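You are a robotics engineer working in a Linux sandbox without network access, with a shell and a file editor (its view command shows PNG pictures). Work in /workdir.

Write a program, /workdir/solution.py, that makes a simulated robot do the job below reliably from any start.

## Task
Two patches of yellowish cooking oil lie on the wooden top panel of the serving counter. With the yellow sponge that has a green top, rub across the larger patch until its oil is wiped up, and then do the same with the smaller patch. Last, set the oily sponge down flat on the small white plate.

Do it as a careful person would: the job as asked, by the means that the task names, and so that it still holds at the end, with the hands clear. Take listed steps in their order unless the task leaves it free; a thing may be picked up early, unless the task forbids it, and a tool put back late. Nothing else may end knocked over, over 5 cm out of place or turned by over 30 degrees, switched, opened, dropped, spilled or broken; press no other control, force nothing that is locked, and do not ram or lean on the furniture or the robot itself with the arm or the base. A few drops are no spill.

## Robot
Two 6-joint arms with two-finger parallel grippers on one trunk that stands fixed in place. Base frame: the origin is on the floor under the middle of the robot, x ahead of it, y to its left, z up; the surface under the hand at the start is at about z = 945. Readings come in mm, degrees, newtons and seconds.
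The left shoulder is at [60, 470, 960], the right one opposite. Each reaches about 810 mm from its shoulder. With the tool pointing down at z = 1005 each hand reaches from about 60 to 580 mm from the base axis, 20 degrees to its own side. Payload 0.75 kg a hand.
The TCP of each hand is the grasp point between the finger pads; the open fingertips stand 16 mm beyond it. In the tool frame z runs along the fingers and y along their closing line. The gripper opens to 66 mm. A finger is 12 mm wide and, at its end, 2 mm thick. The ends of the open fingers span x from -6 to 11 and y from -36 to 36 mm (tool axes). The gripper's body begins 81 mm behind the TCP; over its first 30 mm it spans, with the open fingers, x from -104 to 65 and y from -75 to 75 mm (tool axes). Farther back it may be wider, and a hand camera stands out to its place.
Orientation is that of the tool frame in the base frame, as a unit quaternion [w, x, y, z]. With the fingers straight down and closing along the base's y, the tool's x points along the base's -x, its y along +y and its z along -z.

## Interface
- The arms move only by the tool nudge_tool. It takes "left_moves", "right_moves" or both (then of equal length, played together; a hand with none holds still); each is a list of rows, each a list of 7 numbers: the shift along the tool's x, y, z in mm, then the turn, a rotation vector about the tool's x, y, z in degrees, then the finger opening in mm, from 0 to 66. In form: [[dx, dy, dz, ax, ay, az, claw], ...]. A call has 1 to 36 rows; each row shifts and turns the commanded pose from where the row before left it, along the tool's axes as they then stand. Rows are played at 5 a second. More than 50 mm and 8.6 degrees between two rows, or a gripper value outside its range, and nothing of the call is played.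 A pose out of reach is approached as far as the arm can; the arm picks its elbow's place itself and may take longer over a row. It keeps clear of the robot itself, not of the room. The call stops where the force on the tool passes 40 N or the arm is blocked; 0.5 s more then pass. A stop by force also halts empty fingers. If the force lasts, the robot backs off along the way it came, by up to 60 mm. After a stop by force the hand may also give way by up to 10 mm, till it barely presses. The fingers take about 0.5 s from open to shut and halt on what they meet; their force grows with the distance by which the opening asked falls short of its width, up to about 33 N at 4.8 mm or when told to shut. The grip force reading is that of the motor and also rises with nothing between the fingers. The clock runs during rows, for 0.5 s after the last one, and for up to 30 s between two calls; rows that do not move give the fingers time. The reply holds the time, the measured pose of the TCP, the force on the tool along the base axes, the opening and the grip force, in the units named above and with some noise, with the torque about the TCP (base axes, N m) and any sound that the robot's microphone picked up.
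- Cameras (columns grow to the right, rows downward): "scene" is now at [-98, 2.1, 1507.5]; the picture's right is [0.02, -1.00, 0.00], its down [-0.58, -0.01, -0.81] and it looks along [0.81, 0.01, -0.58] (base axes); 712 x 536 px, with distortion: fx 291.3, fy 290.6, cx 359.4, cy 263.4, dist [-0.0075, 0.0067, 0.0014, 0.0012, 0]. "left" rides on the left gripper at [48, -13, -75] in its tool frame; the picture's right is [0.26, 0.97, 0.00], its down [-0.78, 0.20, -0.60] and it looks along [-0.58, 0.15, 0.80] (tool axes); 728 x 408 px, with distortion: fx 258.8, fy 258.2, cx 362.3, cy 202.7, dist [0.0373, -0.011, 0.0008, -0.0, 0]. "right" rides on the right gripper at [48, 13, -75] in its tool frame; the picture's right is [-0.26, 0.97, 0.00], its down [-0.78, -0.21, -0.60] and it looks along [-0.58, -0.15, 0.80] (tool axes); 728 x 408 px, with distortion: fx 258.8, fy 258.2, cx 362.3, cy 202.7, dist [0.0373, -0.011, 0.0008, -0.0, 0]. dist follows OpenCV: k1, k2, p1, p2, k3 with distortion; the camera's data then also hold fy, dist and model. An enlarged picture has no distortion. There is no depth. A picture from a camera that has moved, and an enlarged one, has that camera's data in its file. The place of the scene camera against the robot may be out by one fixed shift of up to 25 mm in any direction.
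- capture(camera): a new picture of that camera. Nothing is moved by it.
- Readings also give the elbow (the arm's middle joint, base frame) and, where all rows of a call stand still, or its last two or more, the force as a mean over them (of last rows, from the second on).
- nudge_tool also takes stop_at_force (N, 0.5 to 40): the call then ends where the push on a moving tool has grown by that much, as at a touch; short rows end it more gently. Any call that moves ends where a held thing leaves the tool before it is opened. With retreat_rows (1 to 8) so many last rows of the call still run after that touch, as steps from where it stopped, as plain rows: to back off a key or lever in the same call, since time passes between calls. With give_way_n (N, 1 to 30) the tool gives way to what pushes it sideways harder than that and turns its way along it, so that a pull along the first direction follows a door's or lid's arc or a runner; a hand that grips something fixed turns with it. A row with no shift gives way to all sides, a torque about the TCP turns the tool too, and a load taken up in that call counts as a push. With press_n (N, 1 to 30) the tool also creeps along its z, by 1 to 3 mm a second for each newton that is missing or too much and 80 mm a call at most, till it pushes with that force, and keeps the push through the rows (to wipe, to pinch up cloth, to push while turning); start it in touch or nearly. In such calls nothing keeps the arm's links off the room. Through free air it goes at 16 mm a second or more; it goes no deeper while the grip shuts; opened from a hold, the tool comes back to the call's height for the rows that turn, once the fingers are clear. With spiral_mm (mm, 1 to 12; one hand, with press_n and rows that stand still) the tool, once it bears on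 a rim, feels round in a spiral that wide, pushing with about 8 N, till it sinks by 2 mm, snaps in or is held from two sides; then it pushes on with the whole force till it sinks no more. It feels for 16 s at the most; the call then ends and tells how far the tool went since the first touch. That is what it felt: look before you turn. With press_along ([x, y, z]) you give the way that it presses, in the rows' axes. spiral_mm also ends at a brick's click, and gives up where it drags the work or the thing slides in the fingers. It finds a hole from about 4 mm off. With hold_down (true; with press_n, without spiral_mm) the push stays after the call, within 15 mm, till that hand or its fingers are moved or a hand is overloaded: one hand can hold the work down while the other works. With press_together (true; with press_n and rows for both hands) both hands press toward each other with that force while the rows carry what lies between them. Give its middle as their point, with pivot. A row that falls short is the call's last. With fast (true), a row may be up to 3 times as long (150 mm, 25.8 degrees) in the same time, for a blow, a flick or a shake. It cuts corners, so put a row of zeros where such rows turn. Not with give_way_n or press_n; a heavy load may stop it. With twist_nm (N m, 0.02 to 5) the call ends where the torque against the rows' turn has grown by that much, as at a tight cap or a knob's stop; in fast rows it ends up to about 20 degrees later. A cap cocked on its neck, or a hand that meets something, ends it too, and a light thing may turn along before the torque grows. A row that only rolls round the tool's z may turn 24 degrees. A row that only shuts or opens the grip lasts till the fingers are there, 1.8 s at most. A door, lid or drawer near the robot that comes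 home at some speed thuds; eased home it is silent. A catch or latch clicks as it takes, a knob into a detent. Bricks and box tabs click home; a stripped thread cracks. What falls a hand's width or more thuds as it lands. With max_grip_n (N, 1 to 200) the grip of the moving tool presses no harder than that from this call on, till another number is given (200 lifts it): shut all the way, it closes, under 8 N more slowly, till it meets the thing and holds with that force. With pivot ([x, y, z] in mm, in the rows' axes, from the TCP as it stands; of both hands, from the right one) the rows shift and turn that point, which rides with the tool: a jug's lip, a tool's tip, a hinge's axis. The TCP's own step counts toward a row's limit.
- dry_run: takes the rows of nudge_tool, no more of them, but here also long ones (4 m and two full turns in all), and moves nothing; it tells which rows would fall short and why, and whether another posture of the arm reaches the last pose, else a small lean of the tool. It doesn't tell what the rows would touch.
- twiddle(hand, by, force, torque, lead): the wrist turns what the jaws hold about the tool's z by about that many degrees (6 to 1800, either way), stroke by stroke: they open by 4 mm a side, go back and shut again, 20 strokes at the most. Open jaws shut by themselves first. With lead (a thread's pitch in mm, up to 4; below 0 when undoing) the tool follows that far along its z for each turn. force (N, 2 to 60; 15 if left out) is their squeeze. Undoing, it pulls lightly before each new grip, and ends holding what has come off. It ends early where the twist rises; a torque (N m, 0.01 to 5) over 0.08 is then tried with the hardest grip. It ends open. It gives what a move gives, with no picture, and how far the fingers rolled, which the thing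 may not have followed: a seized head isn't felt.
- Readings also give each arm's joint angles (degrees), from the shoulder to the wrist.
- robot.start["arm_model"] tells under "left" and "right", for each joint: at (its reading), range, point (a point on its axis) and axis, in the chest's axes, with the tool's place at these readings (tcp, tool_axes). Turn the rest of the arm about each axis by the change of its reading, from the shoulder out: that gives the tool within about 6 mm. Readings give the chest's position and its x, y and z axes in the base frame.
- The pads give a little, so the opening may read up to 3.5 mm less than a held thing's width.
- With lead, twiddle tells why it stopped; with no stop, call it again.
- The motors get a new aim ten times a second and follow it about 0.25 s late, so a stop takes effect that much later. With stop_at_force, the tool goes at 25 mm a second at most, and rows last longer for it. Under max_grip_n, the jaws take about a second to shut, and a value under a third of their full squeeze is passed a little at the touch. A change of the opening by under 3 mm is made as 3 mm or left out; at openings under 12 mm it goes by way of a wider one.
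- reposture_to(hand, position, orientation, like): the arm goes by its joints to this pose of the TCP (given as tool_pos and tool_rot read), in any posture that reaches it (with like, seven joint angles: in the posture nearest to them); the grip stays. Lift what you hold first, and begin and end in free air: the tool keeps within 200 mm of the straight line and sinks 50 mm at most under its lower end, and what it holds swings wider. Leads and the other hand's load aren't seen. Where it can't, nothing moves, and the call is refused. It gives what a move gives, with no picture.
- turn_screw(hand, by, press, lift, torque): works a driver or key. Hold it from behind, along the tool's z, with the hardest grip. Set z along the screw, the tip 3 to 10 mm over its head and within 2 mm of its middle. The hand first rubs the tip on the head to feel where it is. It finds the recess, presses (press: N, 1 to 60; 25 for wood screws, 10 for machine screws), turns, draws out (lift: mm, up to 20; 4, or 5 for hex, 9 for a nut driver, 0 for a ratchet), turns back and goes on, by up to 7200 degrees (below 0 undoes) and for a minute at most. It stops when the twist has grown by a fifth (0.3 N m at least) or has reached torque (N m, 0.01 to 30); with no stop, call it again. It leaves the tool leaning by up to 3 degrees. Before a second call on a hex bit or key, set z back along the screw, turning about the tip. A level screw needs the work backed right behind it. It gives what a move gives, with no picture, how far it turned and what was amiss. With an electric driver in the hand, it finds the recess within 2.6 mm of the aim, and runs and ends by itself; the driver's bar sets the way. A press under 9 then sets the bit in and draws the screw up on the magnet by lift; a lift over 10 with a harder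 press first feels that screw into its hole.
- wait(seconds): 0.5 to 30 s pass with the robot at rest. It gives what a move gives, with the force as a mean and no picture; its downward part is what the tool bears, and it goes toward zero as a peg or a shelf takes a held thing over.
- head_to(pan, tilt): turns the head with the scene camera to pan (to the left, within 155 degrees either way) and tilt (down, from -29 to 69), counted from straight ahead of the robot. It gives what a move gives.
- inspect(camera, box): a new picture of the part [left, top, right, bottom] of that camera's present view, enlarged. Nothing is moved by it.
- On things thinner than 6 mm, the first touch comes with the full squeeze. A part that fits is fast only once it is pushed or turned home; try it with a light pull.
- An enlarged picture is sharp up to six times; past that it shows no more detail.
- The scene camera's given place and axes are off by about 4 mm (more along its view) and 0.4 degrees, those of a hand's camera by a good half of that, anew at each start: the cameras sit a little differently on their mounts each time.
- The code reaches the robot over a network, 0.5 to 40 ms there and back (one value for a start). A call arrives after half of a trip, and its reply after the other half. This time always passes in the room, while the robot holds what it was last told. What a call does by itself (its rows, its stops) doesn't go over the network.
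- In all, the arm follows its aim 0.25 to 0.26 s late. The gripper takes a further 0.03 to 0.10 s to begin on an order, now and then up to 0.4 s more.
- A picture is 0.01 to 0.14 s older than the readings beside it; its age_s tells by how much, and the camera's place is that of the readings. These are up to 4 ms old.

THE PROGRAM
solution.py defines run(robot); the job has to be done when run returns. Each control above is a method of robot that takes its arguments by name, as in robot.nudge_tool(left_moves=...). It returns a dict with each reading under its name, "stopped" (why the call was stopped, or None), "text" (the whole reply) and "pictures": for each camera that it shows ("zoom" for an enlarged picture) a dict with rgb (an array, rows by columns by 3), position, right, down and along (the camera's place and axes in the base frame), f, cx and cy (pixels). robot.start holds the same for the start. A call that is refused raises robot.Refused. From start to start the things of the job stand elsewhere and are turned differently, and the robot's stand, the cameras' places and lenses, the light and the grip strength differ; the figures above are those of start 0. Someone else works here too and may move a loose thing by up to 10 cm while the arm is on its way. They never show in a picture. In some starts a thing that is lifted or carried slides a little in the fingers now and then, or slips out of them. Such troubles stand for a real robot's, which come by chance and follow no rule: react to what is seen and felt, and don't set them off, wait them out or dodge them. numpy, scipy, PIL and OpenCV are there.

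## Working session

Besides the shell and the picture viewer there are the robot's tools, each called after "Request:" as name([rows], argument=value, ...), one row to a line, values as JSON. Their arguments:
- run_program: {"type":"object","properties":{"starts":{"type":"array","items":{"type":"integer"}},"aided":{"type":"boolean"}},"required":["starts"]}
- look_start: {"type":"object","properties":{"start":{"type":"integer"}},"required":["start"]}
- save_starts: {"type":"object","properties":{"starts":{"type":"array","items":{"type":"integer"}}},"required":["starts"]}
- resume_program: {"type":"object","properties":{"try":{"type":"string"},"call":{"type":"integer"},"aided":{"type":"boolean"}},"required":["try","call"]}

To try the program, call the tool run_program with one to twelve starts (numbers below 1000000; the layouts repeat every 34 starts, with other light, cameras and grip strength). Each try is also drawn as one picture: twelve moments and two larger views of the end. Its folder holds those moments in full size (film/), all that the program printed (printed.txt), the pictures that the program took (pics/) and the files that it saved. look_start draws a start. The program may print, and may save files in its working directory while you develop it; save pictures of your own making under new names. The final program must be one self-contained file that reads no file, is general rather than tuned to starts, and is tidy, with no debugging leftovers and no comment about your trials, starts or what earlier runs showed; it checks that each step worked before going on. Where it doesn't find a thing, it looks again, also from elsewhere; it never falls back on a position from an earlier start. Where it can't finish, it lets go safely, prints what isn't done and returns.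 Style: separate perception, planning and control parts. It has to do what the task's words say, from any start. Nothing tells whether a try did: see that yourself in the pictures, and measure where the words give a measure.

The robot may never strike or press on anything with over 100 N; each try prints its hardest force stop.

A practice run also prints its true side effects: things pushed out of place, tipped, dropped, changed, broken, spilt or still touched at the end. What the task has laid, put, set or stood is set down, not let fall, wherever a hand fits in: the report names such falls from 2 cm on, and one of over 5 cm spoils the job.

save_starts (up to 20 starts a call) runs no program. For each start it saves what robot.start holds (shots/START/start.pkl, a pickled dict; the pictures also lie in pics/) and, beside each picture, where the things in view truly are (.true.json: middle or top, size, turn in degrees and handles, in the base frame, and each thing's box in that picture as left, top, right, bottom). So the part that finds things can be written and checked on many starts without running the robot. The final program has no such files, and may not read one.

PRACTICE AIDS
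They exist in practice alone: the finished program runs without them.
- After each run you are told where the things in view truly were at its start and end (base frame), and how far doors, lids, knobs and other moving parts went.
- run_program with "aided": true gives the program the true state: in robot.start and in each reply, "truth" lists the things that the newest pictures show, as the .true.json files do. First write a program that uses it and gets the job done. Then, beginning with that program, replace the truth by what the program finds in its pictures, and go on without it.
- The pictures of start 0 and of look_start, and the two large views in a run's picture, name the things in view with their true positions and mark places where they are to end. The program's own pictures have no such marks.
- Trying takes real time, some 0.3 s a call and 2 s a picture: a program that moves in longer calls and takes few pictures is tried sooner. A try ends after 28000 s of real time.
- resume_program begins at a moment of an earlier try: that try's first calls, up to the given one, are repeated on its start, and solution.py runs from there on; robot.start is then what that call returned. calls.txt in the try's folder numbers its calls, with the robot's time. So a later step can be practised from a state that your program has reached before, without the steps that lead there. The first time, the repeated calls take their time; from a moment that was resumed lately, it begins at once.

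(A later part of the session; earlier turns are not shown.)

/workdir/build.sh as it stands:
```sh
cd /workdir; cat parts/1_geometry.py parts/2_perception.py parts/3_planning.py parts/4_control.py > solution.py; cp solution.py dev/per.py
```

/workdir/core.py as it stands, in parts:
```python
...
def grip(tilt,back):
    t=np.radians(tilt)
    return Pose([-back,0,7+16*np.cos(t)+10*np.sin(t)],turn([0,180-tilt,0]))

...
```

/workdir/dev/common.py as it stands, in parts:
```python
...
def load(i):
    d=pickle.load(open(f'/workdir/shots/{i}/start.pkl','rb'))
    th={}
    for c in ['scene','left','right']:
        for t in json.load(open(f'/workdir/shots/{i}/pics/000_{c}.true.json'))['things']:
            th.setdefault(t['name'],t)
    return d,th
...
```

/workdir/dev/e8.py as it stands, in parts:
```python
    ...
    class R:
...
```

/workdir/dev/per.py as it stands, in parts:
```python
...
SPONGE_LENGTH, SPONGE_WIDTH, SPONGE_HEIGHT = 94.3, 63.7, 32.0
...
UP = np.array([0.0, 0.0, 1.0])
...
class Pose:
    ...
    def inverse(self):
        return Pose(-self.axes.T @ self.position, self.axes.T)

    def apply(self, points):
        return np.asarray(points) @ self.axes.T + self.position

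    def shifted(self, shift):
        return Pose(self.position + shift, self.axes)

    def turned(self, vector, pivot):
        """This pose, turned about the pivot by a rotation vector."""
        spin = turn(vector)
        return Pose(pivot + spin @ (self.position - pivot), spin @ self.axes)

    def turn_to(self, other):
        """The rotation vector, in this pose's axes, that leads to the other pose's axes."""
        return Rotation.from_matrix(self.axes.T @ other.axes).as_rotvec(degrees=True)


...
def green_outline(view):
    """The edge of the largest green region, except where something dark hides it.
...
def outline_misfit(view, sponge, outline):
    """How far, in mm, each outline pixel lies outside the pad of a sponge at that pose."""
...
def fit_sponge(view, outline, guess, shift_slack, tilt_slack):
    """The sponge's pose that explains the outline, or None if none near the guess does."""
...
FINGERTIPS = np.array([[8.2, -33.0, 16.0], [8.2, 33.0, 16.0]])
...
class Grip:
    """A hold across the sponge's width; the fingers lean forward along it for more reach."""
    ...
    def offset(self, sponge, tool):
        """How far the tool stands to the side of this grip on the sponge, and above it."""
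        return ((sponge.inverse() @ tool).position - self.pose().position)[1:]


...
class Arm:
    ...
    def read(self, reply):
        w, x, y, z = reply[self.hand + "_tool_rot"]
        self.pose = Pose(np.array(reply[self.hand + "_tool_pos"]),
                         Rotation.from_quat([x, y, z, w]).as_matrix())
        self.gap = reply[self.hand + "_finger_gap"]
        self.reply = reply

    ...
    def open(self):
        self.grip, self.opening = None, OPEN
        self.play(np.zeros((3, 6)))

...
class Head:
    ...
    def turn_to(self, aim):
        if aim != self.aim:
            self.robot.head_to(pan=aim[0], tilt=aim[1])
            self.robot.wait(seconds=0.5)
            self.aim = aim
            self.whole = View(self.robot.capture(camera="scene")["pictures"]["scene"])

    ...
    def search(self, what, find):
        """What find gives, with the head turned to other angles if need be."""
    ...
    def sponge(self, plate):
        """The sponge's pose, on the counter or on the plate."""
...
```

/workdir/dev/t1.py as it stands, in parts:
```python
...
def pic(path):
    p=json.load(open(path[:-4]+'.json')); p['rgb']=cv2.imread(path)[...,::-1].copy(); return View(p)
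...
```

```bash
cd /workdir; sh build.sh; cat > dev/t32.py <<'E'
import sys,glob,re,json,pickle,numpy as np
from t1 import pic
from per import *
np.set_printoptions(precision=1,suppress=True,linewidth=220)
def mount_of(hand):
    m=Pose(np.array([48.,13 if hand=='right' else -13,-75]),np.array([[-.26,.97,0],[-.78,-.21,-.6],[-.58,-.15,.8]] if hand=='right' else [[.26,.97,0],[-.78,.2,-.6],[-.58,.15,.8]]).T)
    u,_,w=np.linalg.svd(m.axes); m.axes=u@w; return m
def sequences(d):
    files=sorted(glob.glob(d+'/pics/*_left.png')+glob.glob(d+'/pics/*_right.png'))
    cams={f:np.array(json.load(open(f[:-4]+'.json'))['position']) for f in files}
    tools={}
    for f in files:
        p=json.load(open(f[:-4]+'.json')); hand=f.split('_')[-1][:-4]
        u,_,w=np.linalg.svd([p[k] for k in ('right','down','along')])
        tools[f]=Pose(cams[f],(u@w).T)@mount_of(hand).inverse()
    seq=[];out=[];last=0
    for l in open(d+'/printed.txt').read().split('\n'):
        m=re.search(r"hand='(\w+)'.*tilt=([\d.]+)",l)
        if m: grip=Grip(m.group(1),float(m.group(2)))
        if l.startswith('DBG lean'): grip=Grip(grip.hand,float(l.split()[-1]))
        m=re.match(r'DBG  r \[([^\]]*)\] \[([^\]]*)\] (.*)',l)
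        if m: seq.append((np.array(m.group(1).split(),float),np.array(m.group(2).split(),float),eval(m.group(3))))
        elif seq:
            mine=[f for f in files if f.endswith(grip.hand+'.png')]
            P=np.array([s[1] for s in seq]); T=np.array([tools[f].position for f in mine]); n=len(P)
            errs=[np.abs((T[k:k+n]-P)-(T[k:k+n]-P).mean(0)).max()+.02*np.abs(T[k:k+n]-P).max() for k in range(len(mine)-n+1)]
            k=int(np.argmin(errs))
            out.append(dict(name=d.split('/')[-1],grip=grip,files=mine[k:k+n],before=mine[k-1],tools=[Pose(p,tools[f].axes) for p,f in zip(P,mine[k:k+n])],seq=seq,err=errs[k],stuck='stuck' in l)); seq=[]
    return out
if __name__=='__main__':
    S=[s for run in sys.argv[1:] for d in sorted(glob.glob(f'../runs/{run}_start*')) for s in sequences(d)]
    print(len(S),np.sort([s['err'] for s in S])[-10:])
    pickle.dump(S,open('seqs.pkl','wb'))
E
cd dev; python3 t32.py 019 020 022 023
cat > t33.py <<'E'
from t32 import *
S=pickle.load(open('seqs.pkl','rb'))
def fit2(view,sponge):
    outline=green_outline(view)
    if len(outline)<30: return np.zeros(4)
    def pose(c): return sponge.turned(c[1]*sponge.axes[:,0],sponge.apply(SPONGE_HEIGHT*UP)).shifted(c[0]*UP+c[2]*sponge.axes[:,1])
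    f=least_squares(lambda c:np.r_[outline_misfit(view,pose(c),outline),c[1]/10,c[2]/3],np.zeros(3),loss='soft_l1',f_scale=.5)
    return np.r_[f.x,np.median(np.abs(f.fun))]
def job(s):
    g=s['grip']; t=s['tools'][0]; a,h=s['seq'][0][0][:2]
    sp=t@g.pose(0.).shifted([-0.25*h*np.tan(np.radians(g.tilt))*0,a,h]).inverse()
    out=[]
    for f,t,q in zip(s['files'],s['tools'],s['seq']):
        r=fit2(pic(f),sp)
        out.append('%.0f:%.1f/%.0f'%(q[0][1],r[0],r[1])+('(%.0f)'%(q[2][0][1]-977) if q[2] else ''))
    return s['name']+' '+g.hand[0]+'%.0f '%g.tilt+' '.join(out)+(' STUCK' if s['stuck'] else '')
from multiprocessing import Pool
with Pool(8) as p: print('\n'.join(p.map(job,S)))
E
python3 t33.py
```

```text
85 [0.1 0.1 0.1 0.1 0.1 0.1 0.1 0.1 0.1 0.1]
019_start102 l42 5:2.1/-2 10:2.3/-2 17:2.5/-2 20:2.7/-3 27:2.8/-3
019_start103 l45 11:1.1/-5 13:1.1/-5 17:1.3/-5 25:1.7/-6 28:1.6/-6
019_start103 r10 7:-1.1/8 12:-0.5/10 17:-0.2/10 24:-3.1/1 28:-3.4/1
019_start104 l20 5:0.0/-8 9:0.2/-9 14:0.9/-10 17:0.5/-10 23:0.8/-11 29:2.0/-12
019_start104 r51 7:-1.4/0 13:-1.7/0 22:-2.5/0 29:-3.0/0
019_start105 r30 1:-0.7/0 6:-0.2/0 12:-0.3/1 17:-0.5/3 24:-0.8/5 30:-0.9/5
019_start106 l38 6:1.9/-1 13:2.4/-1 17:2.9/-1 20:3.3/-1 27:3.9/-1 33:4.8/-1
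019_start106 r10 -0:-0.4/4 9:-0.7/3 14:-0.3/4 21:-0.5/2 26:-1.2/1 30:-1.2/1
019_start107 l40 7:0.2/0 10:0.2/0 13:0.4/0 23:0.9/-0 27:1.6/-0
019_start108 r45 4:-0.1/0 14:-0.4/0 21:0.1/0 25:0.3/0 34:0.6/0
019_start109 l30 8:1.5/-1 13:0.8/-1 18:0.5/-1 22:0.2/0 27:-0.9/0
019_start109 r50 12:-3.3/-0 18:-3.9/-0 23:-4.1/-0 34:-4.5/0
019_start110 r20 2:-5.0/-0 8:-5.1/-0 13:-4.5/0 17:-3.9/0 22:-5.3/-1 28:-5.1/-0
019_start111 r30 3:-1.4/0 6:-1.2/0 12:-1.0/0 21:-0.8/-0 25:-0.3/1 30:-0.7/0
019_start112 r20 -5:-5.4/6 -0:-5.3/6 5:-5.1/7 10:-5.6/7 13:-5.4/6 19:-5.6/7 25:-5.0/7 29:-4.6/9
019_start113 r40 6:0.6/0 12:0.7/0 16:0.9/0 21:0.9/0 28:1.0/0
020_start114 l30 7:-1.0/1 18:-0.3/1 27:-0.2/1
020_start115 l38 10:3.3/-2 14:3.4/-2 18:3.7/-2 23:2.5/-5 30:2.9/-6
020_start115 r30 4:-2.7/-0 9:-2.9/-0 15:-3.4/-1 18:-3.2/0 24:-3.3/0 29:-3.2/0
020_start116 l20 6:-2.3/4 10:-2.2/4 15:-1.5/4 22:0.5/5 27:2.0/8 STUCK
020_start116 l20 10:-0.5/2 15:-0.1/2 21:-0.1/1 27:-0.1/-0 31:-0.2/-0
020_start116 r40 6:-1.0/1 10:1.1/1 14:-0.2/1 20:-0.3/1 24:0.0/2 32:0.1/2
020_start117 l56 3:-3.5/1 8:-3.6/1 11:-3.6/1 22:-3.5/1 26:-3.8/1 30:-3.7/1
020_start118 r50 5:0.5/-1 8:1.1/-1 15:1.8/-1 21:2.3/-1 25:2.6/-1 31:3.2/-0
020_start119 l38 13:-4.2/0 17:-4.1/0 23:-4.2/0 28:-4.4/-1
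020_start120 r30 8:-3.7/-1 13:-4.0/-1 19:-3.8/-1 22:-3.5/-1 28:-3.1/1
020_start121 r38 8:1.6/0 13:2.8/0 19:3.1/1 25:4.2/1 30:4.8/1
020_start122 r30 2:1.7/1 10:2.4/2 14:2.9/2 22:1.2/11 27:1.3/11 32:1.9/12
020_start123 l38 8:-1.8/0 15:-1.5/1 20:-1.5/1 26:-1.5/1 29:-1.4/0
020_start124 l45 6:-2.2/1 11:-2.9/1 18:-3.4/1 22:-3.6/1 33:-4.3/-1
020_start125 l50 5:0.6/-2 10:1.5/-2 16:2.3/-2 22:2.8/-2 25:3.5/-2 28:3.8/-2
020_start125 r50 8:-2.4/0 16:-2.3/0 21:-2.1/0 27:-2.4/0
022_start126 l45 9:-6.1/-3 20:-6.9/-3 29:-7.3/-4
022_start127 l30 4:-3.2/0 7:-3.4/0 15:-3.7/1 19:-3.3/1 24:-3.5/2 29:-4.2/3
022_start127 r32 1:1.9/-0 5:1.7/0 10:2.4/0 16:0.3/9 25:0.7/11 32:1.3/12
022_start128 l50 -5:-1.2/1 3:-0.2/1 9:0.4/1 16:1.3/1 21:2.8/1 STUCK
022_start128 l50 0:-0.1/2 6:0.6/1 11:0.8/1 20:1.8/1 27:2.3/1 STUCK
022_start128 l50 -2:-1.2/1 3:-0.7/1 12:0.2/1 16:0.4/1 21:0.8/1 24:1.7/1 STUCK
022_start128 l50 3:-0.1/1 8:0.0/1 14:0.6/1 23:1.2/1 30:2.3/1 STUCK
022_start128 l50 3:-0.9/1 7:4.4/92 13:4.5/92 22:2.5/3 STUCK
022_start129 l38 5:0.3/-2 11:0.5/-2 17:1.0/-2 21:0.9/-2 26:1.0/-2 31:1.4/-2
022_start129 r20 -2:-7.2/4 -0:-6.7/4 6:-7.1/5 9:-7.2/5 16:-7.1/6 20:-7.0/6 24:-6.8/8 31:-9.5/-6
022_start130 l38 7:-1.4/1 16:-2.0/1 22:-2.1/1 28:-2.4/1
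022_start131 l38 5:6.2/-3 STUCK
022_start131 l38 13:2.0/-5 19:2.6/-6 24:3.0/-7 29:3.4/-7
022_start131 r38 1:-2.5/1 10:-2.6/1 14:-2.6/1 21:-2.1/1 26:-1.9/1 30:-1.6/1
022_start132 l30 7:-3.9/2 14:-3.7/3 19:-3.6/4 24:-3.7/4 29:-3.1/3
022_start132 r20 -6:-2.4/1 -1:-3.0/0 5:-2.9/1 8:-2.7/0 14:-2.8/1 17:-3.2/0 24:-3.2/-0 27:-3.0/-0 31:-3.2/-2
022_start133 l40 3:-3.8/0 10:-4.2/0 14:-4.3/0 19:-4.7/0 23:-4.8/0 26:-5.2/-0 31:-5.1/-1
022_start134 l51 -7:0.8/-1 -3:0.1/1 2:0.6/0 6:0.5/1 12:1.0/-0 21:0.7/1 26:1.0/1 28:1.3/1
022_start135 r38 5:0.3/1 11:0.9/1 14:1.1/1 22:2.1/2 30:2.9/2
022_start154 r30 5:-2.5/-0 11:-1.9/-0 15:-2.1/-0 24:-2.0/-0 30:-2.2/-0
022_start159 l45 5:-3.8/-0 10:-4.0/-0 15:-4.0/-0 20:-4.2/-0 26:-4.9/-0 29:-4.4/-1
022_start159 r50 7:-1.7/-0 12:-1.2/-0 20:0.2/-0 27:-1.4/-0
023_start128 l50 -3:-1.5/1(6) 4:-0.3/1(6) 7:0.0/1(6) 13:0.8/1(6) 19:1.2/1(6) 25:1.6/0(6) 32:2.7/1(6) 38:3.3/1(6)
023_start128 l50 0:-2.2/-0(6) 4:-1.4/-0(6) 6:-0.9/-0(6) 14:0.3/-0(6) 19:0.7/-0(6) 24:1.3/-0(6) 27:1.5/-1(6) 32:2.1/-1(6) 35:2.4/-0(6)
023_start138 l20 2:0.2/-9(0) 7:0.3/-10(0) 13:0.7/-11(0) 16:1.6/-10(1) 22:3.2/-3(6) 28:8.2/-2(14) 31:10.3/-3(17) STUCK
023_start138 l20 22:5.7/-13(6) 26:3.8/-18(0) 30:4.0/-17(0) 37:4.8/-18(0)
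023_start138 r51 -1:0.6/1(6) 5:1.7/0(6) 8:1.3/0(6) 11:2.0/0(6) 20:2.6/0(6) 25:3.0/0(6) 29:3.2/1(6) 32:3.3/1(6)
023_start142 r45 2:-3.3/1(6) 10:-3.4/1(6) 13:-3.7/1(6) 16:-3.3/1(6) 25:-3.6/1(6) 31:-3.6/1(6)
023_start142 r50 3:-3.4/0(6) 6:-3.1/0(6) 9:-3.3/0(6) 18:-3.6/0(6) 23:-3.6/0(6) 27:-3.5/0(6) 31:-3.5/0(6) 38:-3.1/1(6)
023_start142 r50 3:-3.3/0(6) 5:-3.4/1(6) 7:-3.5/1(6) 12:-3.3/1(6) 18:-3.0/1(6) 24:-3.1/1(6) 27:-3.0/1(6) 32:-3.2/1(6)
023_start150 l10 0:3.8/2(0) 6:4.5/2(0) 12:3.5/2(0) 14:3.6/2(0) 23:3.6/2(0) 26:4.6/2(3) 31:6.0/1(8)
023_start150 r41 1:-3.8/0(6) 8:-3.5/0(6) 13:-3.6/0(6) 22:-3.5/0(6) 25:-3.6/0(6) 30:-3.5/0(6)
023_start150 r45 3:-4.0/0(6) 11:-3.5/0(6) 19:-3.5/0(6) 24:-3.4/0(6) 36:-3.1/0(6)
023_start150 r45 2:-3.0/1(6) 6:-2.8/1(6) 12:-2.6/1(6) 16:-2.1/0(6) 22:-2.4/0(6) 33:-2.3/1(6)
023_start151 l50 16:2.5/-3(2) 23:3.1/-5(4) 28:4.3/-12(10)
023_start152 r48 -1:1.7/-1(6) 7:3.2/-1(6) 11:3.5/-1(6) 15:4.0/-1(6) 20:4.8/-1(6) 26:5.8/-1(6) 29:6.1/-1(6) 39:7.3/-1(6)
023_start156 r30 -1:-1.1/2(6) 9:-0.2/3(6) 18:0.3/4(6) 22:0.4/4(6) 29:0.8/5(6) 32:0.9/5(6)
023_start156 r30 6:2.1/2(6) 12:2.4/4(6) 18:2.6/5(6) 21:2.6/6(6) 27:2.8/6(6) 31:3.0/7(6)
023_start156 r30 -0:0.9/1(6) 4:1.4/1(6) 10:1.5/3(6) 14:1.5/4(6) 18:1.5/4(6) 24:1.7/5(6) 27:2.1/6(6) 33:2.6/6(6)
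023_start162 l50 20:10.6/2(2) 22:10.2/-1(0) 28:12.4/-1(0)
023_start162 l50 0:-0.3/3(6) 2:0.1/3(6) 4:0.2/3(6) 8:-0.0/3(6) 10:0.1/3(6) 15:0.3/3(6) 22:0.2/3(6) 26:0.4/3(6) 31:0.6/3(6) 37:0.5/3(6) 43:0.8/3(6)
023_start162 l50 -1:1.0/0(6) 1:1.5/0(6) 4:2.1/0(6) 8:2.6/-0(6) 14:3.3/-0(6) 18:4.1/-0(6) 20:4.1/-0(6) 23:4.6/-0(6) 28:5.0/-0(6) 39:6.9/-0(6) 42:7.4/-1(6)
023_start162 l50 2:1.4/-0(6) 4:2.1/-0(6) 8:2.6/-0(6) 12:2.9/-1(6) 17:3.5/-1(6) 20:3.9/-1(6) 28:4.9/-1(6) 32:5.2/-1(6) 40:6.4/-1(6)
023_start165 l38 4:-4.8/-0(0) 8:-4.4/-2(1) 12:-5.1/0(0) 17:-5.0/0(0) 23:-5.2/0(0) 28:-5.2/-0(0)
023_start165 r38 5:1.4/1(6) 10:2.4/1(6) 16:4.2/1(6) 20:4.4/1(6) 26:4.2/2(6) 33:5.9/1(6)
023_start165 r45 2:0.1/1(6) 4:0.7/1(6) 7:0.7/1(6) 9:2.4/1(6) 16:1.7/1(6) 19:2.0/2(6) 23:2.4/2(6) 30:3.0/2(6)
023_start165 r45 1:0.7/1(6) 4:1.4/1(6) 12:2.6/1(6) 15:2.8/1(6) 22:3.5/1(6) 25:4.0/1(6) 33:5.0/1(6)
023_start168 l51 0:-1.3/0(6) 4:-1.2/0(6) 9:-1.0/0(6) 14:-0.9/0(6) 23:-0.7/0(6) 30:-0.4/0(6)
023_start169 r38 2:-9.6/1(6) 4:-9.5/1(6) 8:-9.6/1(6) 12:-9.9/1(6) 15:-10.2/1(6) 22:-7.9/4(6) 28:-6.5/4(6)
023_start169 r38 2:-2.7/1(6) 10:-1.6/2(6) 15:-0.6/2(6) 26:-0.0/2(6) 32:0.2/1(6)
023_start169 r38 1:-4.9/0(7) 5:-4.5/1(7) 11:-4.3/1(7) 18:-4.2/1(7) 21:-3.9/1(7) 29:-3.6/1(7) 33:-3.6/1(7)
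023_start193 l45 1:1.9/-0(0) 6:2.9/-1(0) 14:3.6/-1(0) 19:4.2/-1(0) 22:4.7/-1(0) 29:5.7/-1(0) 32:6.1/-1(0)
023_start193 r48 -1:1.8/-0(6) 3:2.0/-1(6) 8:2.3/-1(6) 17:3.1/-0(6) 23:2.8/-0(6) 28:3.0/-0(6) 34:3.3/-0(6)
```

```bash
cd /workdir/dev; cat > t34.py <<'E'
from t32 import *
S=pickle.load(open('seqs.pkl','rb'))
SS,TS=float(sys.argv[1]),float(sys.argv[2])
def job(s):
    g=s['grip']; t=s['tools'][0]; a,h=s['seq'][0][0][:2]
    sp=sp0=t@g.pose(0.).shifted([0,a,h]).inverse()
    out=[]
    for f,t,q in zip(s['files'],s['tools'],s['seq']):
        v=pic(f)
        seen=fit_sponge(v,green_outline(v),sp,SS,TS)
        if seen is None: txt='--'
        else:
            sp=seen
            cl=sp.inverse().apply(t.apply(FINGERTIPS))[:,2].min()-SPONGE_HEIGHT
            r=sp0.turn_to(sp)
            txt='%.0f/%.0f,%.0f'%(cl+23-q[0][1],r[0],r[1])
        out.append('%.0f:'%q[0][1]+txt+('(%.0f)'%(q[2][0][1]-977) if q[2] and q[2][0][1] not in (977,983) else ''))
    return s['name'][4:]+' '+g.hand[0]+'%.0f '%g.tilt+'  '.join(out)+(' STUCK' if s['stuck'] else '')
from multiprocessing import Pool
with Pool(8) as p: print('\n'.join(p.map(job,S)))
E
python3 t34.py 5 3
```

```text
start102 l42 5:0/-1,0  10:0/-1,1  17:0/-1,1  20:0/-1,1  27:0/-1,1
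start103 l45 11:2/-4,2  13:2/-4,3  17:1/-4,2  25:0/-4,3  28:0/-4,3
start103 r10 7:4/-0,1  12:4/-0,1  17:4/-0,1  24:4/-0,1  28:4/-0,1
start104 l20 5:3/-1,0  9:2/-1,0  14:2/-1,0  17:2/-1,0  23:2/-1,1  29:1/-1,1
start104 r51 7:-3/1,-4  13:-4/1,-5  22:-1/2,-0  29:1/0,2
start105 r30 1:4/-0,0  6:4/-0,0  12:4/-0,0  17:4/-0,0  24:4/0,0  30:4/0,0
start106 l38 6:3/-0,0  13:3/-0,0  17:3/-0,0  20:3/-0,0  27:3/-0,0  33:2/-0,0
start106 r10 -0:2/0,1  9:2/0,1  14:2/0,1  21:1/-0,1  26:2/0,1  30:1/0,1
start107 l40 7:3/1,1  10:3/1,1  13:2/1,1  23:3/1,1  27:2/1,1
start108 r45 4:2/0,1  14:2/-0,1  21:2/-0,1  25:2/-0,1  34:2/-0,2
start109 l30 8:-2/-2,1  13:-2/-2,1  18:-3/-2,1  22:-3/-1,1  27:-3/-2,1
start109 r50 12:4/-0,1  18:4/-0,1  23:4/-0,1  34:4/-0,1
start110 r20 2:5/0,1  8:5/0,1  13:5/0,1  17:4/0,1  22:5/0,1  28:4/1,1
start111 r30 3:2/0,2  6:2/0,2  12:2/0,2  21:2/0,2  25:2/0,2  30:2/0,2
start112 r20 -5:9/0,2  -0:9/0,2  5:8/0,2  10:9/0,2  13:9/0,3  19:9/0,3  25:8/0,2  29:9/0,3
start113 r40 6:1/-0,1  12:1/-0,1  16:1/-0,1  21:1/-0,1  28:1/-0,1
start114 l30 7:2/1,2  18:1/1,2  27:1/0,2
start115 l38 10:0/-2,2  14:0/-2,2  18:0/-1,2  23:-0/-2,2  30:-1/-2,2
start115 r30 4:4/0,2  9:4/0,2  15:4/-0,2  18:4/0,2  24:4/0,2  29:4/0,2
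start116 l20 6:-1/-2,0  10:-1/-2,0  15:-1/-2,0  22:-4/5,1  27:-9/9,2 STUCK
start116 l20 10:-2/-1,0  15:-3/-1,0  21:-3/-2,0  27:-3/-2,0  31:-4/-2,1
start116 r40 6:3/-0,1  10:1/-0,0  14:3/-0,1  20:3/-0,1  24:3/-0,1  32:3/-0,1
start117 l56 3:3/1,0  8:3/2,1  11:4/0,0  22:4/1,0  26:4/1,0  30:4/1,0
start118 r50 5:-0/-1,-3  8:-1/-1,-3  15:-1/-1,-2  21:-1/-1,-2  25:-2/-1,-2  31:-2/-1,-2
start119 l38 13:1/-1,1  17:1/-1,1  23:1/-1,1  28:1/-1,1
start120 r30 8:1/0,1  13:1/0,1  19:1/0,1  22:1/0,1  28:1/0,1
start121 r38 8:7/-0,2  13:6/-0,2  19:7/-0,2  25:6/-0,2  30:6/-0,2
start122 r30 2:4/1,1  10:4/1,1  14:4/1,1  22:4/1,1  27:4/1,1  32:4/1,1
start123 l38 8:1/0,-1  15:1/0,-1  20:1/0,-1  26:1/0,-1  29:1/0,-1
start124 l45 6:0/1,-0  11:1/0,0  18:1/0,0  22:0/0,0  33:1/0,0
start125 l50 5:-1/-2,-4  10:-3/-2,-2  16:-6/-3,-4  22:-2/-2,-3  25:-2/-2,-3  28:-2/-2,-3
start125 r50 8:4/0,1  16:3/0,1  21:3/0,2  27:4/0,2
start126 l45 9:2/-3,1  20:1/-3,1  29:1/-3,2
start127 l30 4:2/-1,1  7:1/-1,1  15:1/-1,1  19:0/-1,1  24:0/-1,1  29:-0/-1,1
start127 r32 1:5/-0,1  5:5/0,1  10:5/0,1  16:5/0,1  25:5/0,1  32:5/0,1
start128 l50 -5:1/1,1  3:-1/1,2  9:2/1,1  16:1/1,1  21:-0/2,1 STUCK
start128 l50 0:0/2,1  6:-1/2,3  11:1/2,1  20:1/2,1  27:0/2,1 STUCK
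start128 l50 -2:1/1,1  3:1/0,1  12:1/2,0  16:1/2,1  21:1/2,1  24:0/2,1 STUCK
start128 l50 3:2/1,0  8:2/1,1  14:1/1,1  23:1/1,2  30:0/1,2 STUCK
start128 l50 3:--  7:--  13:--  22:-- STUCK
start129 l38 5:1/-1,1  11:1/-1,1  17:0/-1,1  21:0/-1,1  26:0/-1,1  31:-0/-1,1
start129 r20 -2:10/-0,2  -0:10/-0,2  6:10/-0,2  9:10/-0,2  16:10/-0,2  20:10/-0,2  24:10/0,2  31:10/0,2
start130 l38 7:-2/-0,-1  16:-1/-0,-1  22:-2/-0,-1  28:-2/-0,-1
start131 l38 5:1/-0,4 STUCK
start131 l38 13:4/-1,0  19:4/-1,0  24:3/-1,0  29:3/-1,0
start131 r38 1:5/0,1  10:6/0,2  14:6/0,2  21:5/0,2  26:6/0,2  30:5/0,2
start132 l30 7:2/-0,-0  14:1/-0,-0  19:1/-0,-0  24:0/-0,-0  29:-0/-1,-0
start132 r20 -6:4/0,1  -1:4/-0,1  5:4/0,1  8:4/0,1  14:4/0,1  17:4/0,1  24:4/0,1  27:4/0,1  31:4/0,1
start133 l40 3:2/0,2  10:1/1,2  14:2/0,2  19:2/0,2  23:2/0,3  26:2/0,2  31:2/0,3
start134 l51 -7:-0/1,-0  -3:0/0,1  2:1/-0,3  6:1/-0,2  12:1/-0,1  21:2/1,1  26:1/1,1  28:1/1,1
start135 r38 5:2/0,-0  11:2/0,-0  14:2/0,-0  22:2/0,-0  30:2/0,-0
start154 r30 5:4/0,2  11:3/0,2  15:3/0,2  24:4/0,2  30:4/0,2
start159 l45 5:0/-1,-3  10:0/-1,-2  15:-0/-1,-2  20:-0/-1,-2  26:-0/-1,-2  29:-1/-1,-2
start159 r50 7:3/-0,0  12:2/-0,1  20:-0/-0,1  27:2/-0,1
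start128 l50 -3:2/2,1  4:-0/2,2  7:2/1,-0  13:1/1,-0  19:1/1,0  25:1/1,0  32:1/1,0  38:1/1,1
start128 l50 0:2/-2,1  4:3/-1,1  6:4/-0,0  14:3/-0,1  19:3/0,1  24:3/-0,1  27:3/-0,1  32:3/-0,1  35:3/-0,1
start138 l20 2:4/-0,1  7:4/-0,1  13:3/-1,1  16:3/0,0(1)  22:-1/7,1  28:-8/11,3(14)  31:-11/15,3(17) STUCK
start138 l20 22:-1/4,1  26:2/-3,1  30:2/-3,1  37:1/-3,1
start138 r51 -1:0/1,2  5:-1/1,2  8:-1/-0,3  11:-2/1,-3  20:-2/-0,-5  25:-2/-0,-5  29:0/1,0  32:1/0,1
start142 r45 2:3/1,1  10:3/1,2  13:3/1,2  16:3/1,2  25:3/1,2  31:3/1,2
start142 r50 3:3/0,0  6:3/0,0  9:3/0,0  18:3/0,0  23:3/0,1  27:3/0,1  31:3/0,1  38:3/0,1
start142 r50 3:4/0,0  5:4/0,0  7:4/0,0  12:4/0,0  18:4/0,1  24:4/0,1  27:4/0,1  32:4/0,1
start150 l10 0:-5/-1,0  6:-6/-1,0  12:-5/-1,0  14:-6/-1,0  23:-6/-1,0  26:-9/-3,1(3)  31:-14/-6,3(8)
start150 r41 1:5/-0,1  8:5/-0,1  13:5/-0,1  22:5/-0,1  25:5/-0,1  30:5/-0,2
start150 r45 3:6/0,1  11:5/-0,1  19:6/-0,1  24:5/-0,2  36:6/-0,2
start150 r45 2:4/1,1  6:4/1,1  12:3/1,1  16:3/1,1  22:3/1,1  33:4/1,1
start151 l50 16:0/-3,0(2)  23:-1/-4,0(4)  28:-6/-10,-0(10)
start152 r48 -1:-1/-0,-2  7:-1/-0,-3  11:-1/-0,-3  15:-1/-0,-2  20:-1/-0,-2  26:-2/-0,-2  29:-1/-0,-2  39:-2/-1,-2
start156 r30 -1:2/2,2  9:2/2,2  18:1/2,2  22:1/2,2  29:1/2,2  32:1/2,2
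start156 r30 6:2/0,0  12:1/0,0  18:1/0,0  21:1/0,0  27:1/0,0  31:1/0,0
start156 r30 -0:2/0,0  4:2/0,0  10:2/0,0  14:1/0,0  18:1/0,0  24:1/0,0  27:1/0,0  33:1/0,0
start162 l50 20:-3/2,-1(2)  22:-1/-0,-1  28:-2/-0,-0
start162 l50 0:-1/3,3  2:-2/2,2  4:-2/1,2  8:-1/3,1  10:-1/3,1  15:-1/3,1  22:-1/3,2  26:-2/3,2  31:-2/3,2  37:-2/3,2  43:-2/3,2
start162 l50 -1:-0/0,1  1:-1/-1,-0  4:-0/-0,1  8:0/0,-0  14:0/0,-0  18:-0/0,-0  20:-0/0,0  23:-0/0,0  28:0/0,0  39:-0/0,0  42:-1/0,0
start162 l50 2:-1/-1,0  4:-4/-2,0  8:-0/-0,-0  12:-0/-0,-0  17:-0/-0,0  20:-1/-0,0  28:-1/-0,1  32:-1/-0,1  40:-1/-0,1
start165 l38 4:5/-1,0  8:3/-2,0(1)  12:4/-1,0  17:4/-1,1  23:4/-1,1  28:3/-1,1
start165 r38 5:4/0,1  10:4/0,1  16:3/0,1  20:3/0,1  26:4/0,1  33:2/0,1
start165 r45 2:3/1,-0  4:2/1,-0  7:2/1,0  9:1/1,-0  16:2/1,0  19:2/1,0  23:2/1,0  30:2/1,0
start165 r45 1:3/0,-1  4:2/0,-1  12:2/0,-0  15:2/0,-0  22:2/0,-0  25:1/0,-0  33:1/0,0
start168 l51 0:3/0,1  4:1/-1,1  9:3/0,0  14:3/0,1  23:3/0,1  30:3/0,1
start169 r38 2:4/1,2  4:3/1,2  8:3/1,2  12:3/1,2  15:3/1,2  22:3/1,2  28:3/1,2
start169 r38 2:5/1,0  10:4/0,0  15:3/0,0  26:4/1,1  32:3/1,1
start169 r38 1:5/-0,2(7)  5:4/0,2(7)  11:4/0,2(7)  18:4/0,2(7)  21:4/0,2(7)  29:4/0,2(7)  33:4/0,2(7)
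start193 l45 1:1/-0,-2  6:1/-1,-2  14:0/-1,-2  19:-0/-1,-2  22:0/-1,-2  29:-0/-1,-1  32:-1/-1,-1
start193 r48 -1:-1/-0,0  3:-1/-0,0  8:-1/-1,-0  17:-1/-1,-0  23:-1/-1,0  28:-1/-1,0  34:-1/-1,0
```

```bash
cd /workdir/dev; cat > t35.py <<'E'
from t32 import *
S=pickle.load(open('seqs.pkl','rb'))
SS,TS=float(sys.argv[1]),float(sys.argv[2])
def job(s):
    g=s['grip']; t=s['tools'][0]; a,h=s['seq'][0][0][:2]
    sp=sp0=t@g.pose(0.).shifted([0,a,h]).inverse()
    tops=[];cls=[];rolls=[];ys=[];lost=0
    for f,t,q in zip(s['files'],s['tools'],s['seq']):
        v=pic(f)
        seen=fit_sponge(v,green_outline(v),sp,SS,TS)
        if seen is None: lost+=1
        else: sp=seen
        cl=sp.inverse().apply(t.apply(FINGERTIPS))[:,2].min()-SPONGE_HEIGHT
        tops.append(t.position[2]-cl); cls.append(cl); rolls.append(sp0.turn_to(sp)[0]); ys.append(g.offset(sp,t)[0])
    tops=np.array(tops); lag=(tops-np.minimum.accumulate(tops))
    return lag.max(), s['name']+' '+g.hand[0]+'%.0f lag %.1f lost %d '%(g.tilt,lag.max(),lost)+' '.join('%.0f:%.1f'%(c,y-ys[0]) for c,y in zip(cls,ys))+(' STUCK' if s['stuck'] else '')
from multiprocessing import Pool
with Pool(8) as p: R=p.map(job,S)
R.sort(key=lambda r:-r[0])
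print('\n'.join(r[1] for r in R[:int(sys.argv[3])]))
E
python3 t35.py 3 1.5 45; echo; python3 t35.py 5 3 10;
```

```text
023_start138 l20 lag 14.9 lost 0 -18:0.0 -12:-0.4 -7:-0.7 -4:-0.6 -3:1.1 -3:2.7 -3:4.2 STUCK
023_start150 l10 lag 9.4 lost 0 -27:0.0 -23:-0.5 -17:-0.5 -14:-0.6 -7:-0.4 -6:-1.0 -7:-2.1
020_start116 l20 lag 7.8 lost 0 -18:0.0 -14:-0.3 -10:-0.9 -5:0.9 -5:2.1 STUCK
023_start151 l50 lag 6.6 lost 0 -7:0.0 -1:1.2 -1:-0.6
020_start125 l50 lag 3.7 lost 0 -19:0.0 -16:2.8 -12:2.2 -3:-2.8 -0:-3.1 3:-3.7
023_start162 l50 lag 2.5 lost 0 -22:0.0 -23:2.3 -16:1.4 -11:1.3 -7:1.3 -3:1.2 4:1.1 9:1.1 15:0.9
022_start159 r50 lag 2.4 lost 0 -13:0.0 -9:0.7 -3:0.6 6:0.7
022_start132 l30 lag 2.0 lost 0 -14:0.0 -8:0.1 -3:0.1 1:-0.2 6:-0.9
023_start138 r51 lag 2.0 lost 0 -24:0.0 -19:2.7 -15:4.0 -12:3.1 -5:0.4 -0:0.4 6:0.5 10:0.4
019_start104 l20 lag 1.9 lost 0 -16:0.0 -12:-0.1 -7:-0.4 -4:-0.4 2:-1.0 7:-1.5
020_start116 r40 lag 1.9 lost 0 -14:0.0 -12:-0.0 -7:-0.0 0:0.0 4:0.0 12:0.1
023_start165 r38 lag 1.9 lost 0 -14:0.0 -9:-0.1 -4:-0.3 0:-0.3 7:-0.5 12:-0.5
020_start116 l20 lag 1.8 lost 0 -15:0.0 -11:-0.5 -5:-0.7 0:-0.8 4:-1.2
023_start128 l50 lag 1.8 lost 0 -24:0.0 -19:2.9 -14:-2.8 -8:-2.7 -2:-2.8 3:-3.0 10:-3.0 16:-4.4
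022_start127 l30 lag 1.8 lost 0 -18:0.0 -15:-0.3 -7:-0.3 -4:-0.5 1:-1.3 6:-2.2
023_start193 l45 lag 1.8 lost 0 -21:0.0 -15:-1.0 -9:-0.8 -4:-1.1 -1:-1.2 6:-1.6 8:-1.8
022_start128 l50 lag 1.7 lost 0 -27:0.0 -21:2.0 -12:-9.6 -5:-9.0 -2:-8.8 STUCK
022_start128 l50 lag 1.7 lost 0 -22:0.0 -18:4.7 -11:-3.9 -2:-3.0 5:-3.3 STUCK
023_start165 r45 lag 1.7 lost 0 -18:0.0 -16:0.1 -14:0.4 -13:0.5 -5:0.3 -2:0.2 2:0.1 9:-0.5
022_start129 l38 lag 1.6 lost 0 -16:0.0 -12:-0.0 -6:-0.3 -1:-0.7 3:-0.9 8:-1.3
019_start109 l30 lag 1.4 lost 0 -17:0.0 -12:-0.4 -7:-0.7 -4:-0.9 1:-1.6
023_start165 l38 lag 1.4 lost 0 -15:0.0 -11:-0.0 -7:0.2 -2:-0.0 3:-0.1 9:-0.6
022_start159 l45 lag 1.4 lost 0 -18:0.0 -13:-0.5 -8:-0.6 -4:-1.1 2:-1.4 5:-2.1
019_start103 l45 lag 1.3 lost 0 -11:0.0 -8:-0.2 -5:0.2 2:-0.3 6:0.0
019_start104 r51 lag 1.3 lost 0 -17:0.0 -13:0.4 -2:0.2 7:0.7
023_start168 l51 lag 1.2 lost 0 -20:0.0 -18:8.2 -11:-0.5 -6:-0.4 3:-0.3 10:-0.3
020_start118 r50 lag 1.2 lost 0 -18:0.0 -16:-0.1 -9:0.1 -4:0.0 0:-0.1 6:-0.3
019_start106 l38 lag 1.2 lost 0 -14:0.0 -7:-0.2 -3:0.1 -0:-0.7 7:-1.0 13:-1.3
023_start169 r38 lag 1.2 lost 0 -17:0.0 -9:-0.5 -5:-0.4 6:-0.4 13:-1.0
022_start128 l50 lag 1.1 lost 0 -18:0.0 -13:0.1 -8:-0.3 1:-0.1 8:0.4 STUCK
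019_start110 r20 lag 1.1 lost 0 -16:0.0 -11:0.0 -5:-0.0 -2:0.1 3:0.4 10:0.4
023_start165 r45 lag 1.1 lost 0 -19:0.0 -16:0.1 -9:0.6 -7:0.6 1:0.5 4:0.8 12:0.7
022_start128 l50 lag 1.1 lost 0 -23:0.0 -19:0.9 -10:1.6 -6:2.1 -1:2.1 2:1.9 STUCK
023_start156 r30 lag 1.1 lost 0 -22:0.0 -12:0.6 -3:0.2 1:-0.1 7:0.3 10:0.7
022_start131 l38 lag 1.0 lost 0 -6:0.0 -0:-0.8 5:-1.0 9:-1.4
023_start156 r30 lag 1.0 lost 0 -21:0.0 -18:0.0 -12:0.5 -8:0.1 -4:-0.4 2:0.0 5:0.1 11:0.7
023_start162 l50 lag 1.0 lost 0 -24:0.0 -22:1.2 -21:2.9 -16:2.1 -14:1.9 -9:1.7 -3:1.2 1:1.4 6:1.4 13:1.0 18:1.0
023_start128 l50 lag 1.0 lost 0 -21:0.0 -16:-1.9 -13:-0.3 -5:-0.3 -1:-0.5 4:-0.2 7:-0.5 12:-0.8 15:-0.8
023_start138 l20 lag 0.9 lost 0 -2:0.0 6:-6.0 9:-6.3 15:-7.0
019_start107 l40 lag 0.9 lost 0 -13:0.0 -11:0.0 -7:0.1 3:0.2 6:0.2
023_start162 l50 lag 0.9 lost 0 -24:0.0 -23:-3.1 -19:-3.3 -14:-2.3 -9:-2.3 -5:-2.3 -4:-2.6 -0:-2.7 5:-2.3 16:-3.0 19:-2.9
023_start169 r38 lag 0.9 lost 0 -18:0.0 -15:0.6 -13:-0.5 -8:-0.5 -5:-0.3 2:0.0 7:-0.5
023_start169 r38 lag 0.9 lost 0 -17:0.0 -14:-0.3 -8:-0.1 -1:0.3 2:0.4 10:0.9 14:0.9
023_start152 r48 lag 0.9 lost 0 -25:0.0 -17:-0.3 -12:-0.2 -9:-0.5 -4:-0.5 1:-0.5 5:-0.4 14:-0.1
020_start115 l38 lag 0.8 lost 0 -13:0.0 -8:-0.2 -5:-0.4 -0:-0.5 6:-1.2

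023_start138 l20 lag 14.9 lost 0 -18:0.0 -12:-0.4 -7:-0.7 -4:-0.6 -3:1.2 -3:2.7 -3:4.2 STUCK
023_start150 l10 lag 9.4 lost 0 -27:0.0 -23:-0.5 -17:-0.5 -14:-0.6 -7:-0.4 -6:-1.0 -7:-2.1
020_start116 l20 lag 7.8 lost 0 -18:0.0 -14:-0.3 -10:-0.9 -5:1.0 -5:2.1 STUCK
023_start151 l50 lag 6.6 lost 0 -7:0.0 -1:1.2 -1:-0.6
020_start125 l50 lag 4.8 lost 0 -19:0.0 -16:3.3 -13:2.6 -3:-2.8 -0:-3.0 3:-3.7
023_start162 l50 lag 2.7 lost 0 -23:0.0 -23:2.8 -16:1.4 -11:1.3 -7:1.3 -3:1.2 4:1.1 9:1.1 15:0.9
023_start138 r51 lag 2.5 lost 0 -24:0.0 -19:0.7 -15:2.8 -13:-2.4 -6:-2.2 -1:-2.3 6:-2.2 10:-2.2
022_start159 r50 lag 2.4 lost 0 -13:0.0 -9:0.7 -3:0.6 6:0.7
022_start132 l30 lag 2.0 lost 0 -14:0.0 -8:0.1 -3:0.1 1:-0.2 6:-0.9
019_start104 l20 lag 1.9 lost 0 -16:0.0 -12:-0.1 -7:-0.4 -4:-0.4 2:-1.0 7:-1.5
```

```bash
cd /workdir/dev; cat > t36.py <<'E'
from t32 import *
def chain_(files,tilt,along=0.):
    hand=files[0].split('_')[-1][:-4]; g=Grip(hand,tilt); sp=None; out=[]
    for f in files:
        v=pic(f); t=v.pose@mount_of(hand).inverse()
        if sp is None: sp=sp0=t@g.pose(0.).shifted([along,0,0]).inverse()
        seen=fit_sponge(v,green_outline(v),sp,3.,1.5); sp=seen or sp
        cl=sp.inverse().apply(t.apply(FINGERTIPS))[:,2].min()-SPONGE_HEIGHT
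        if not out: z0=t.position[2]; top0=z0-cl
        out.append('%.0f:cl%.0f top%.1f%s'%(t.position[2]-z0,cl,t.position[2]-cl-top0,'' if seen else ' LOST'))
    print(files[0][8:20],along,' | '.join(out))
S=pickle.load(open('seqs.pkl','rb'))
for s in S:
    if s['name']=='022_start131' and s['stuck']: chain_([s['before']]+s['files'],38.)
P='../runs/018_start23/pics/%d_right.png'
for seq in ([239,247,250,252,254],[266,274,277],[293,298,301,303],[318,324,327,329,331],[344,347,354,356]):
    for a in (-6,6): chain_([P%k for k in seq],51.,a)
F=sorted(glob.glob('../runs/018_start16/pics/*right.png'))[-9:]
chain_(F[:3],49.5); chain_(F[3:],49.5)
E
python3 t36.py; grep -A12 "DBG held" ../runs/018_start16/printed.txt | cut -c1-150 | tail -14
```

```text
022_start131 0.0 0:cl-17 top0.0 | 6:cl-17 top6.2
018_start23/ -6 0:cl-24 top0.0 | 3:cl-19 top-0.8 | 9:cl-20 top5.5 | 17:cl-13 top6.2 | 22:cl-8 top6.3 LOST
018_start23/ 6 0:cl-24 top0.0 | 3:cl-19 top-0.9 | 9:cl-16 top1.1 | 17:cl-6 top-0.9 | 22:cl-1 top-0.7
018_start23/ -6 0:cl-21 top0.0 | 7:cl-17 top2.9 | 13:cl-8 top-0.2
018_start23/ 6 0:cl-21 top0.0 | 7:cl-17 top2.9 | 13:cl-8 top-0.2
018_start23/ -6 0:cl-23 top0.0 | 3:cl-20 top-0.7 | 7:cl-16 top0.8 | 14:cl-10 top0.5
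018_start23/ 6 0:cl-23 top0.0 | 3:cl-20 top-0.7 | 7:cl-16 top0.8 | 14:cl-10 top0.5
018_start23/ -6 0:cl-26 top0.0 | 3:cl-21 top-1.1 | 8:cl-18 top0.4 | 13:cl-29 top16.0 | 19:cl-22 top15.9 LOST
018_start23/ 6 0:cl-26 top0.0 | 3:cl-21 top-1.1 | 8:cl-17 top0.0 | 13:cl-15 top2.3 | 19:cl-6 top-0.2
018_start23/ -6 0:cl-27 top0.0 | 3:cl-23 top-0.8 | 11:cl-20 top4.4 | 17:cl-10 top0.1
018_start23/ 6 0:cl-27 top0.0 | 3:cl-24 top0.1 | 11:cl-19 top3.4 | 17:cl-10 top0.2
018_start16/ 0.0 0:cl-20 top0.0 | 12:cl-9 top1.0 LOST | 16:cl-5 top1.0 LOST
018_start16/ 0.0 0:cl-19 top0.0 | -3:cl-22 top-0.2 | 4:cl-12 top-3.1 | 8:cl-8 top-2.9 | 16:cl-1 top-2.4 | 25:cl9 top-2.4
DBG check [ 0.4 -2.   0. ]
DBG held [2.1 0.4 0. ] [-2.2 -2.   6. ]
DBG  r [1.4 1.8 0. ] [0. 0. 0.] [-1.3 -0.4  1.4] [594.1  -8.  984.1] [-17.0, -14.6, -3.7]
DBG  r [-0.4  5.   1.1] [ 0.5 -2.4  1.5] [0.2 2.2 1.9] [594.   -8.2 987.7] [-24.1, -21.6, -5.8]
DBG  r [-1.1  4.3  5.7] [ 0.9 -7.1  1.9] [1.  6.5 1.8] [595.1  -7.6 989.9] [9.9, 9.7, 3.5]
DBG stuck
DBG  r [0.5 2.  0. ] [0. 0. 0.] [0.9 1.1 3. ] [594.2  -6.7 986.8] [-8.3, -5.0, -2.1]
DBG  r [-1.   9.8 -0.6] [-0.5 -0.5 -1.5] [-0.2  1.3  1.9] [594.1  -8.4 993.6] [20.3, 16.5, -0.7]
DBG  r [-1.2 14.4 -0.4] [-0.6 -0.5 -1.8] [-0.4  0.9  1.7] [594.   -8.4 998.4] [17.5, 13.8, -0.1]
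DBG  r [-0.7 21.3 -0.1] [-0.7 -0.3 -1.9] [-0.7 -0.1  2. ] [ 593.4   -8.1 1005.7] [25.6, 22.2, 3.6]
DBG  r [-0.8 30.8  0.1] [-0.8 -0.3 -1.9] [-0.7 -0.6  2. ] [ 592.6   -9.5 1015.3] [17.6, 14.0, -0.1]
DBG 220.7 released [ 592.6   -9.5 1015.3] F [17.6, 14.0, -0.1] gap 66.0 el 49.0 [([611.0, 5.0, 967.0], 983.0)]
DBG final 3.9378646372459767 0.6122530874568758 [-3.9 -0.2  6.5]
done: set the sponge down on the plate
```

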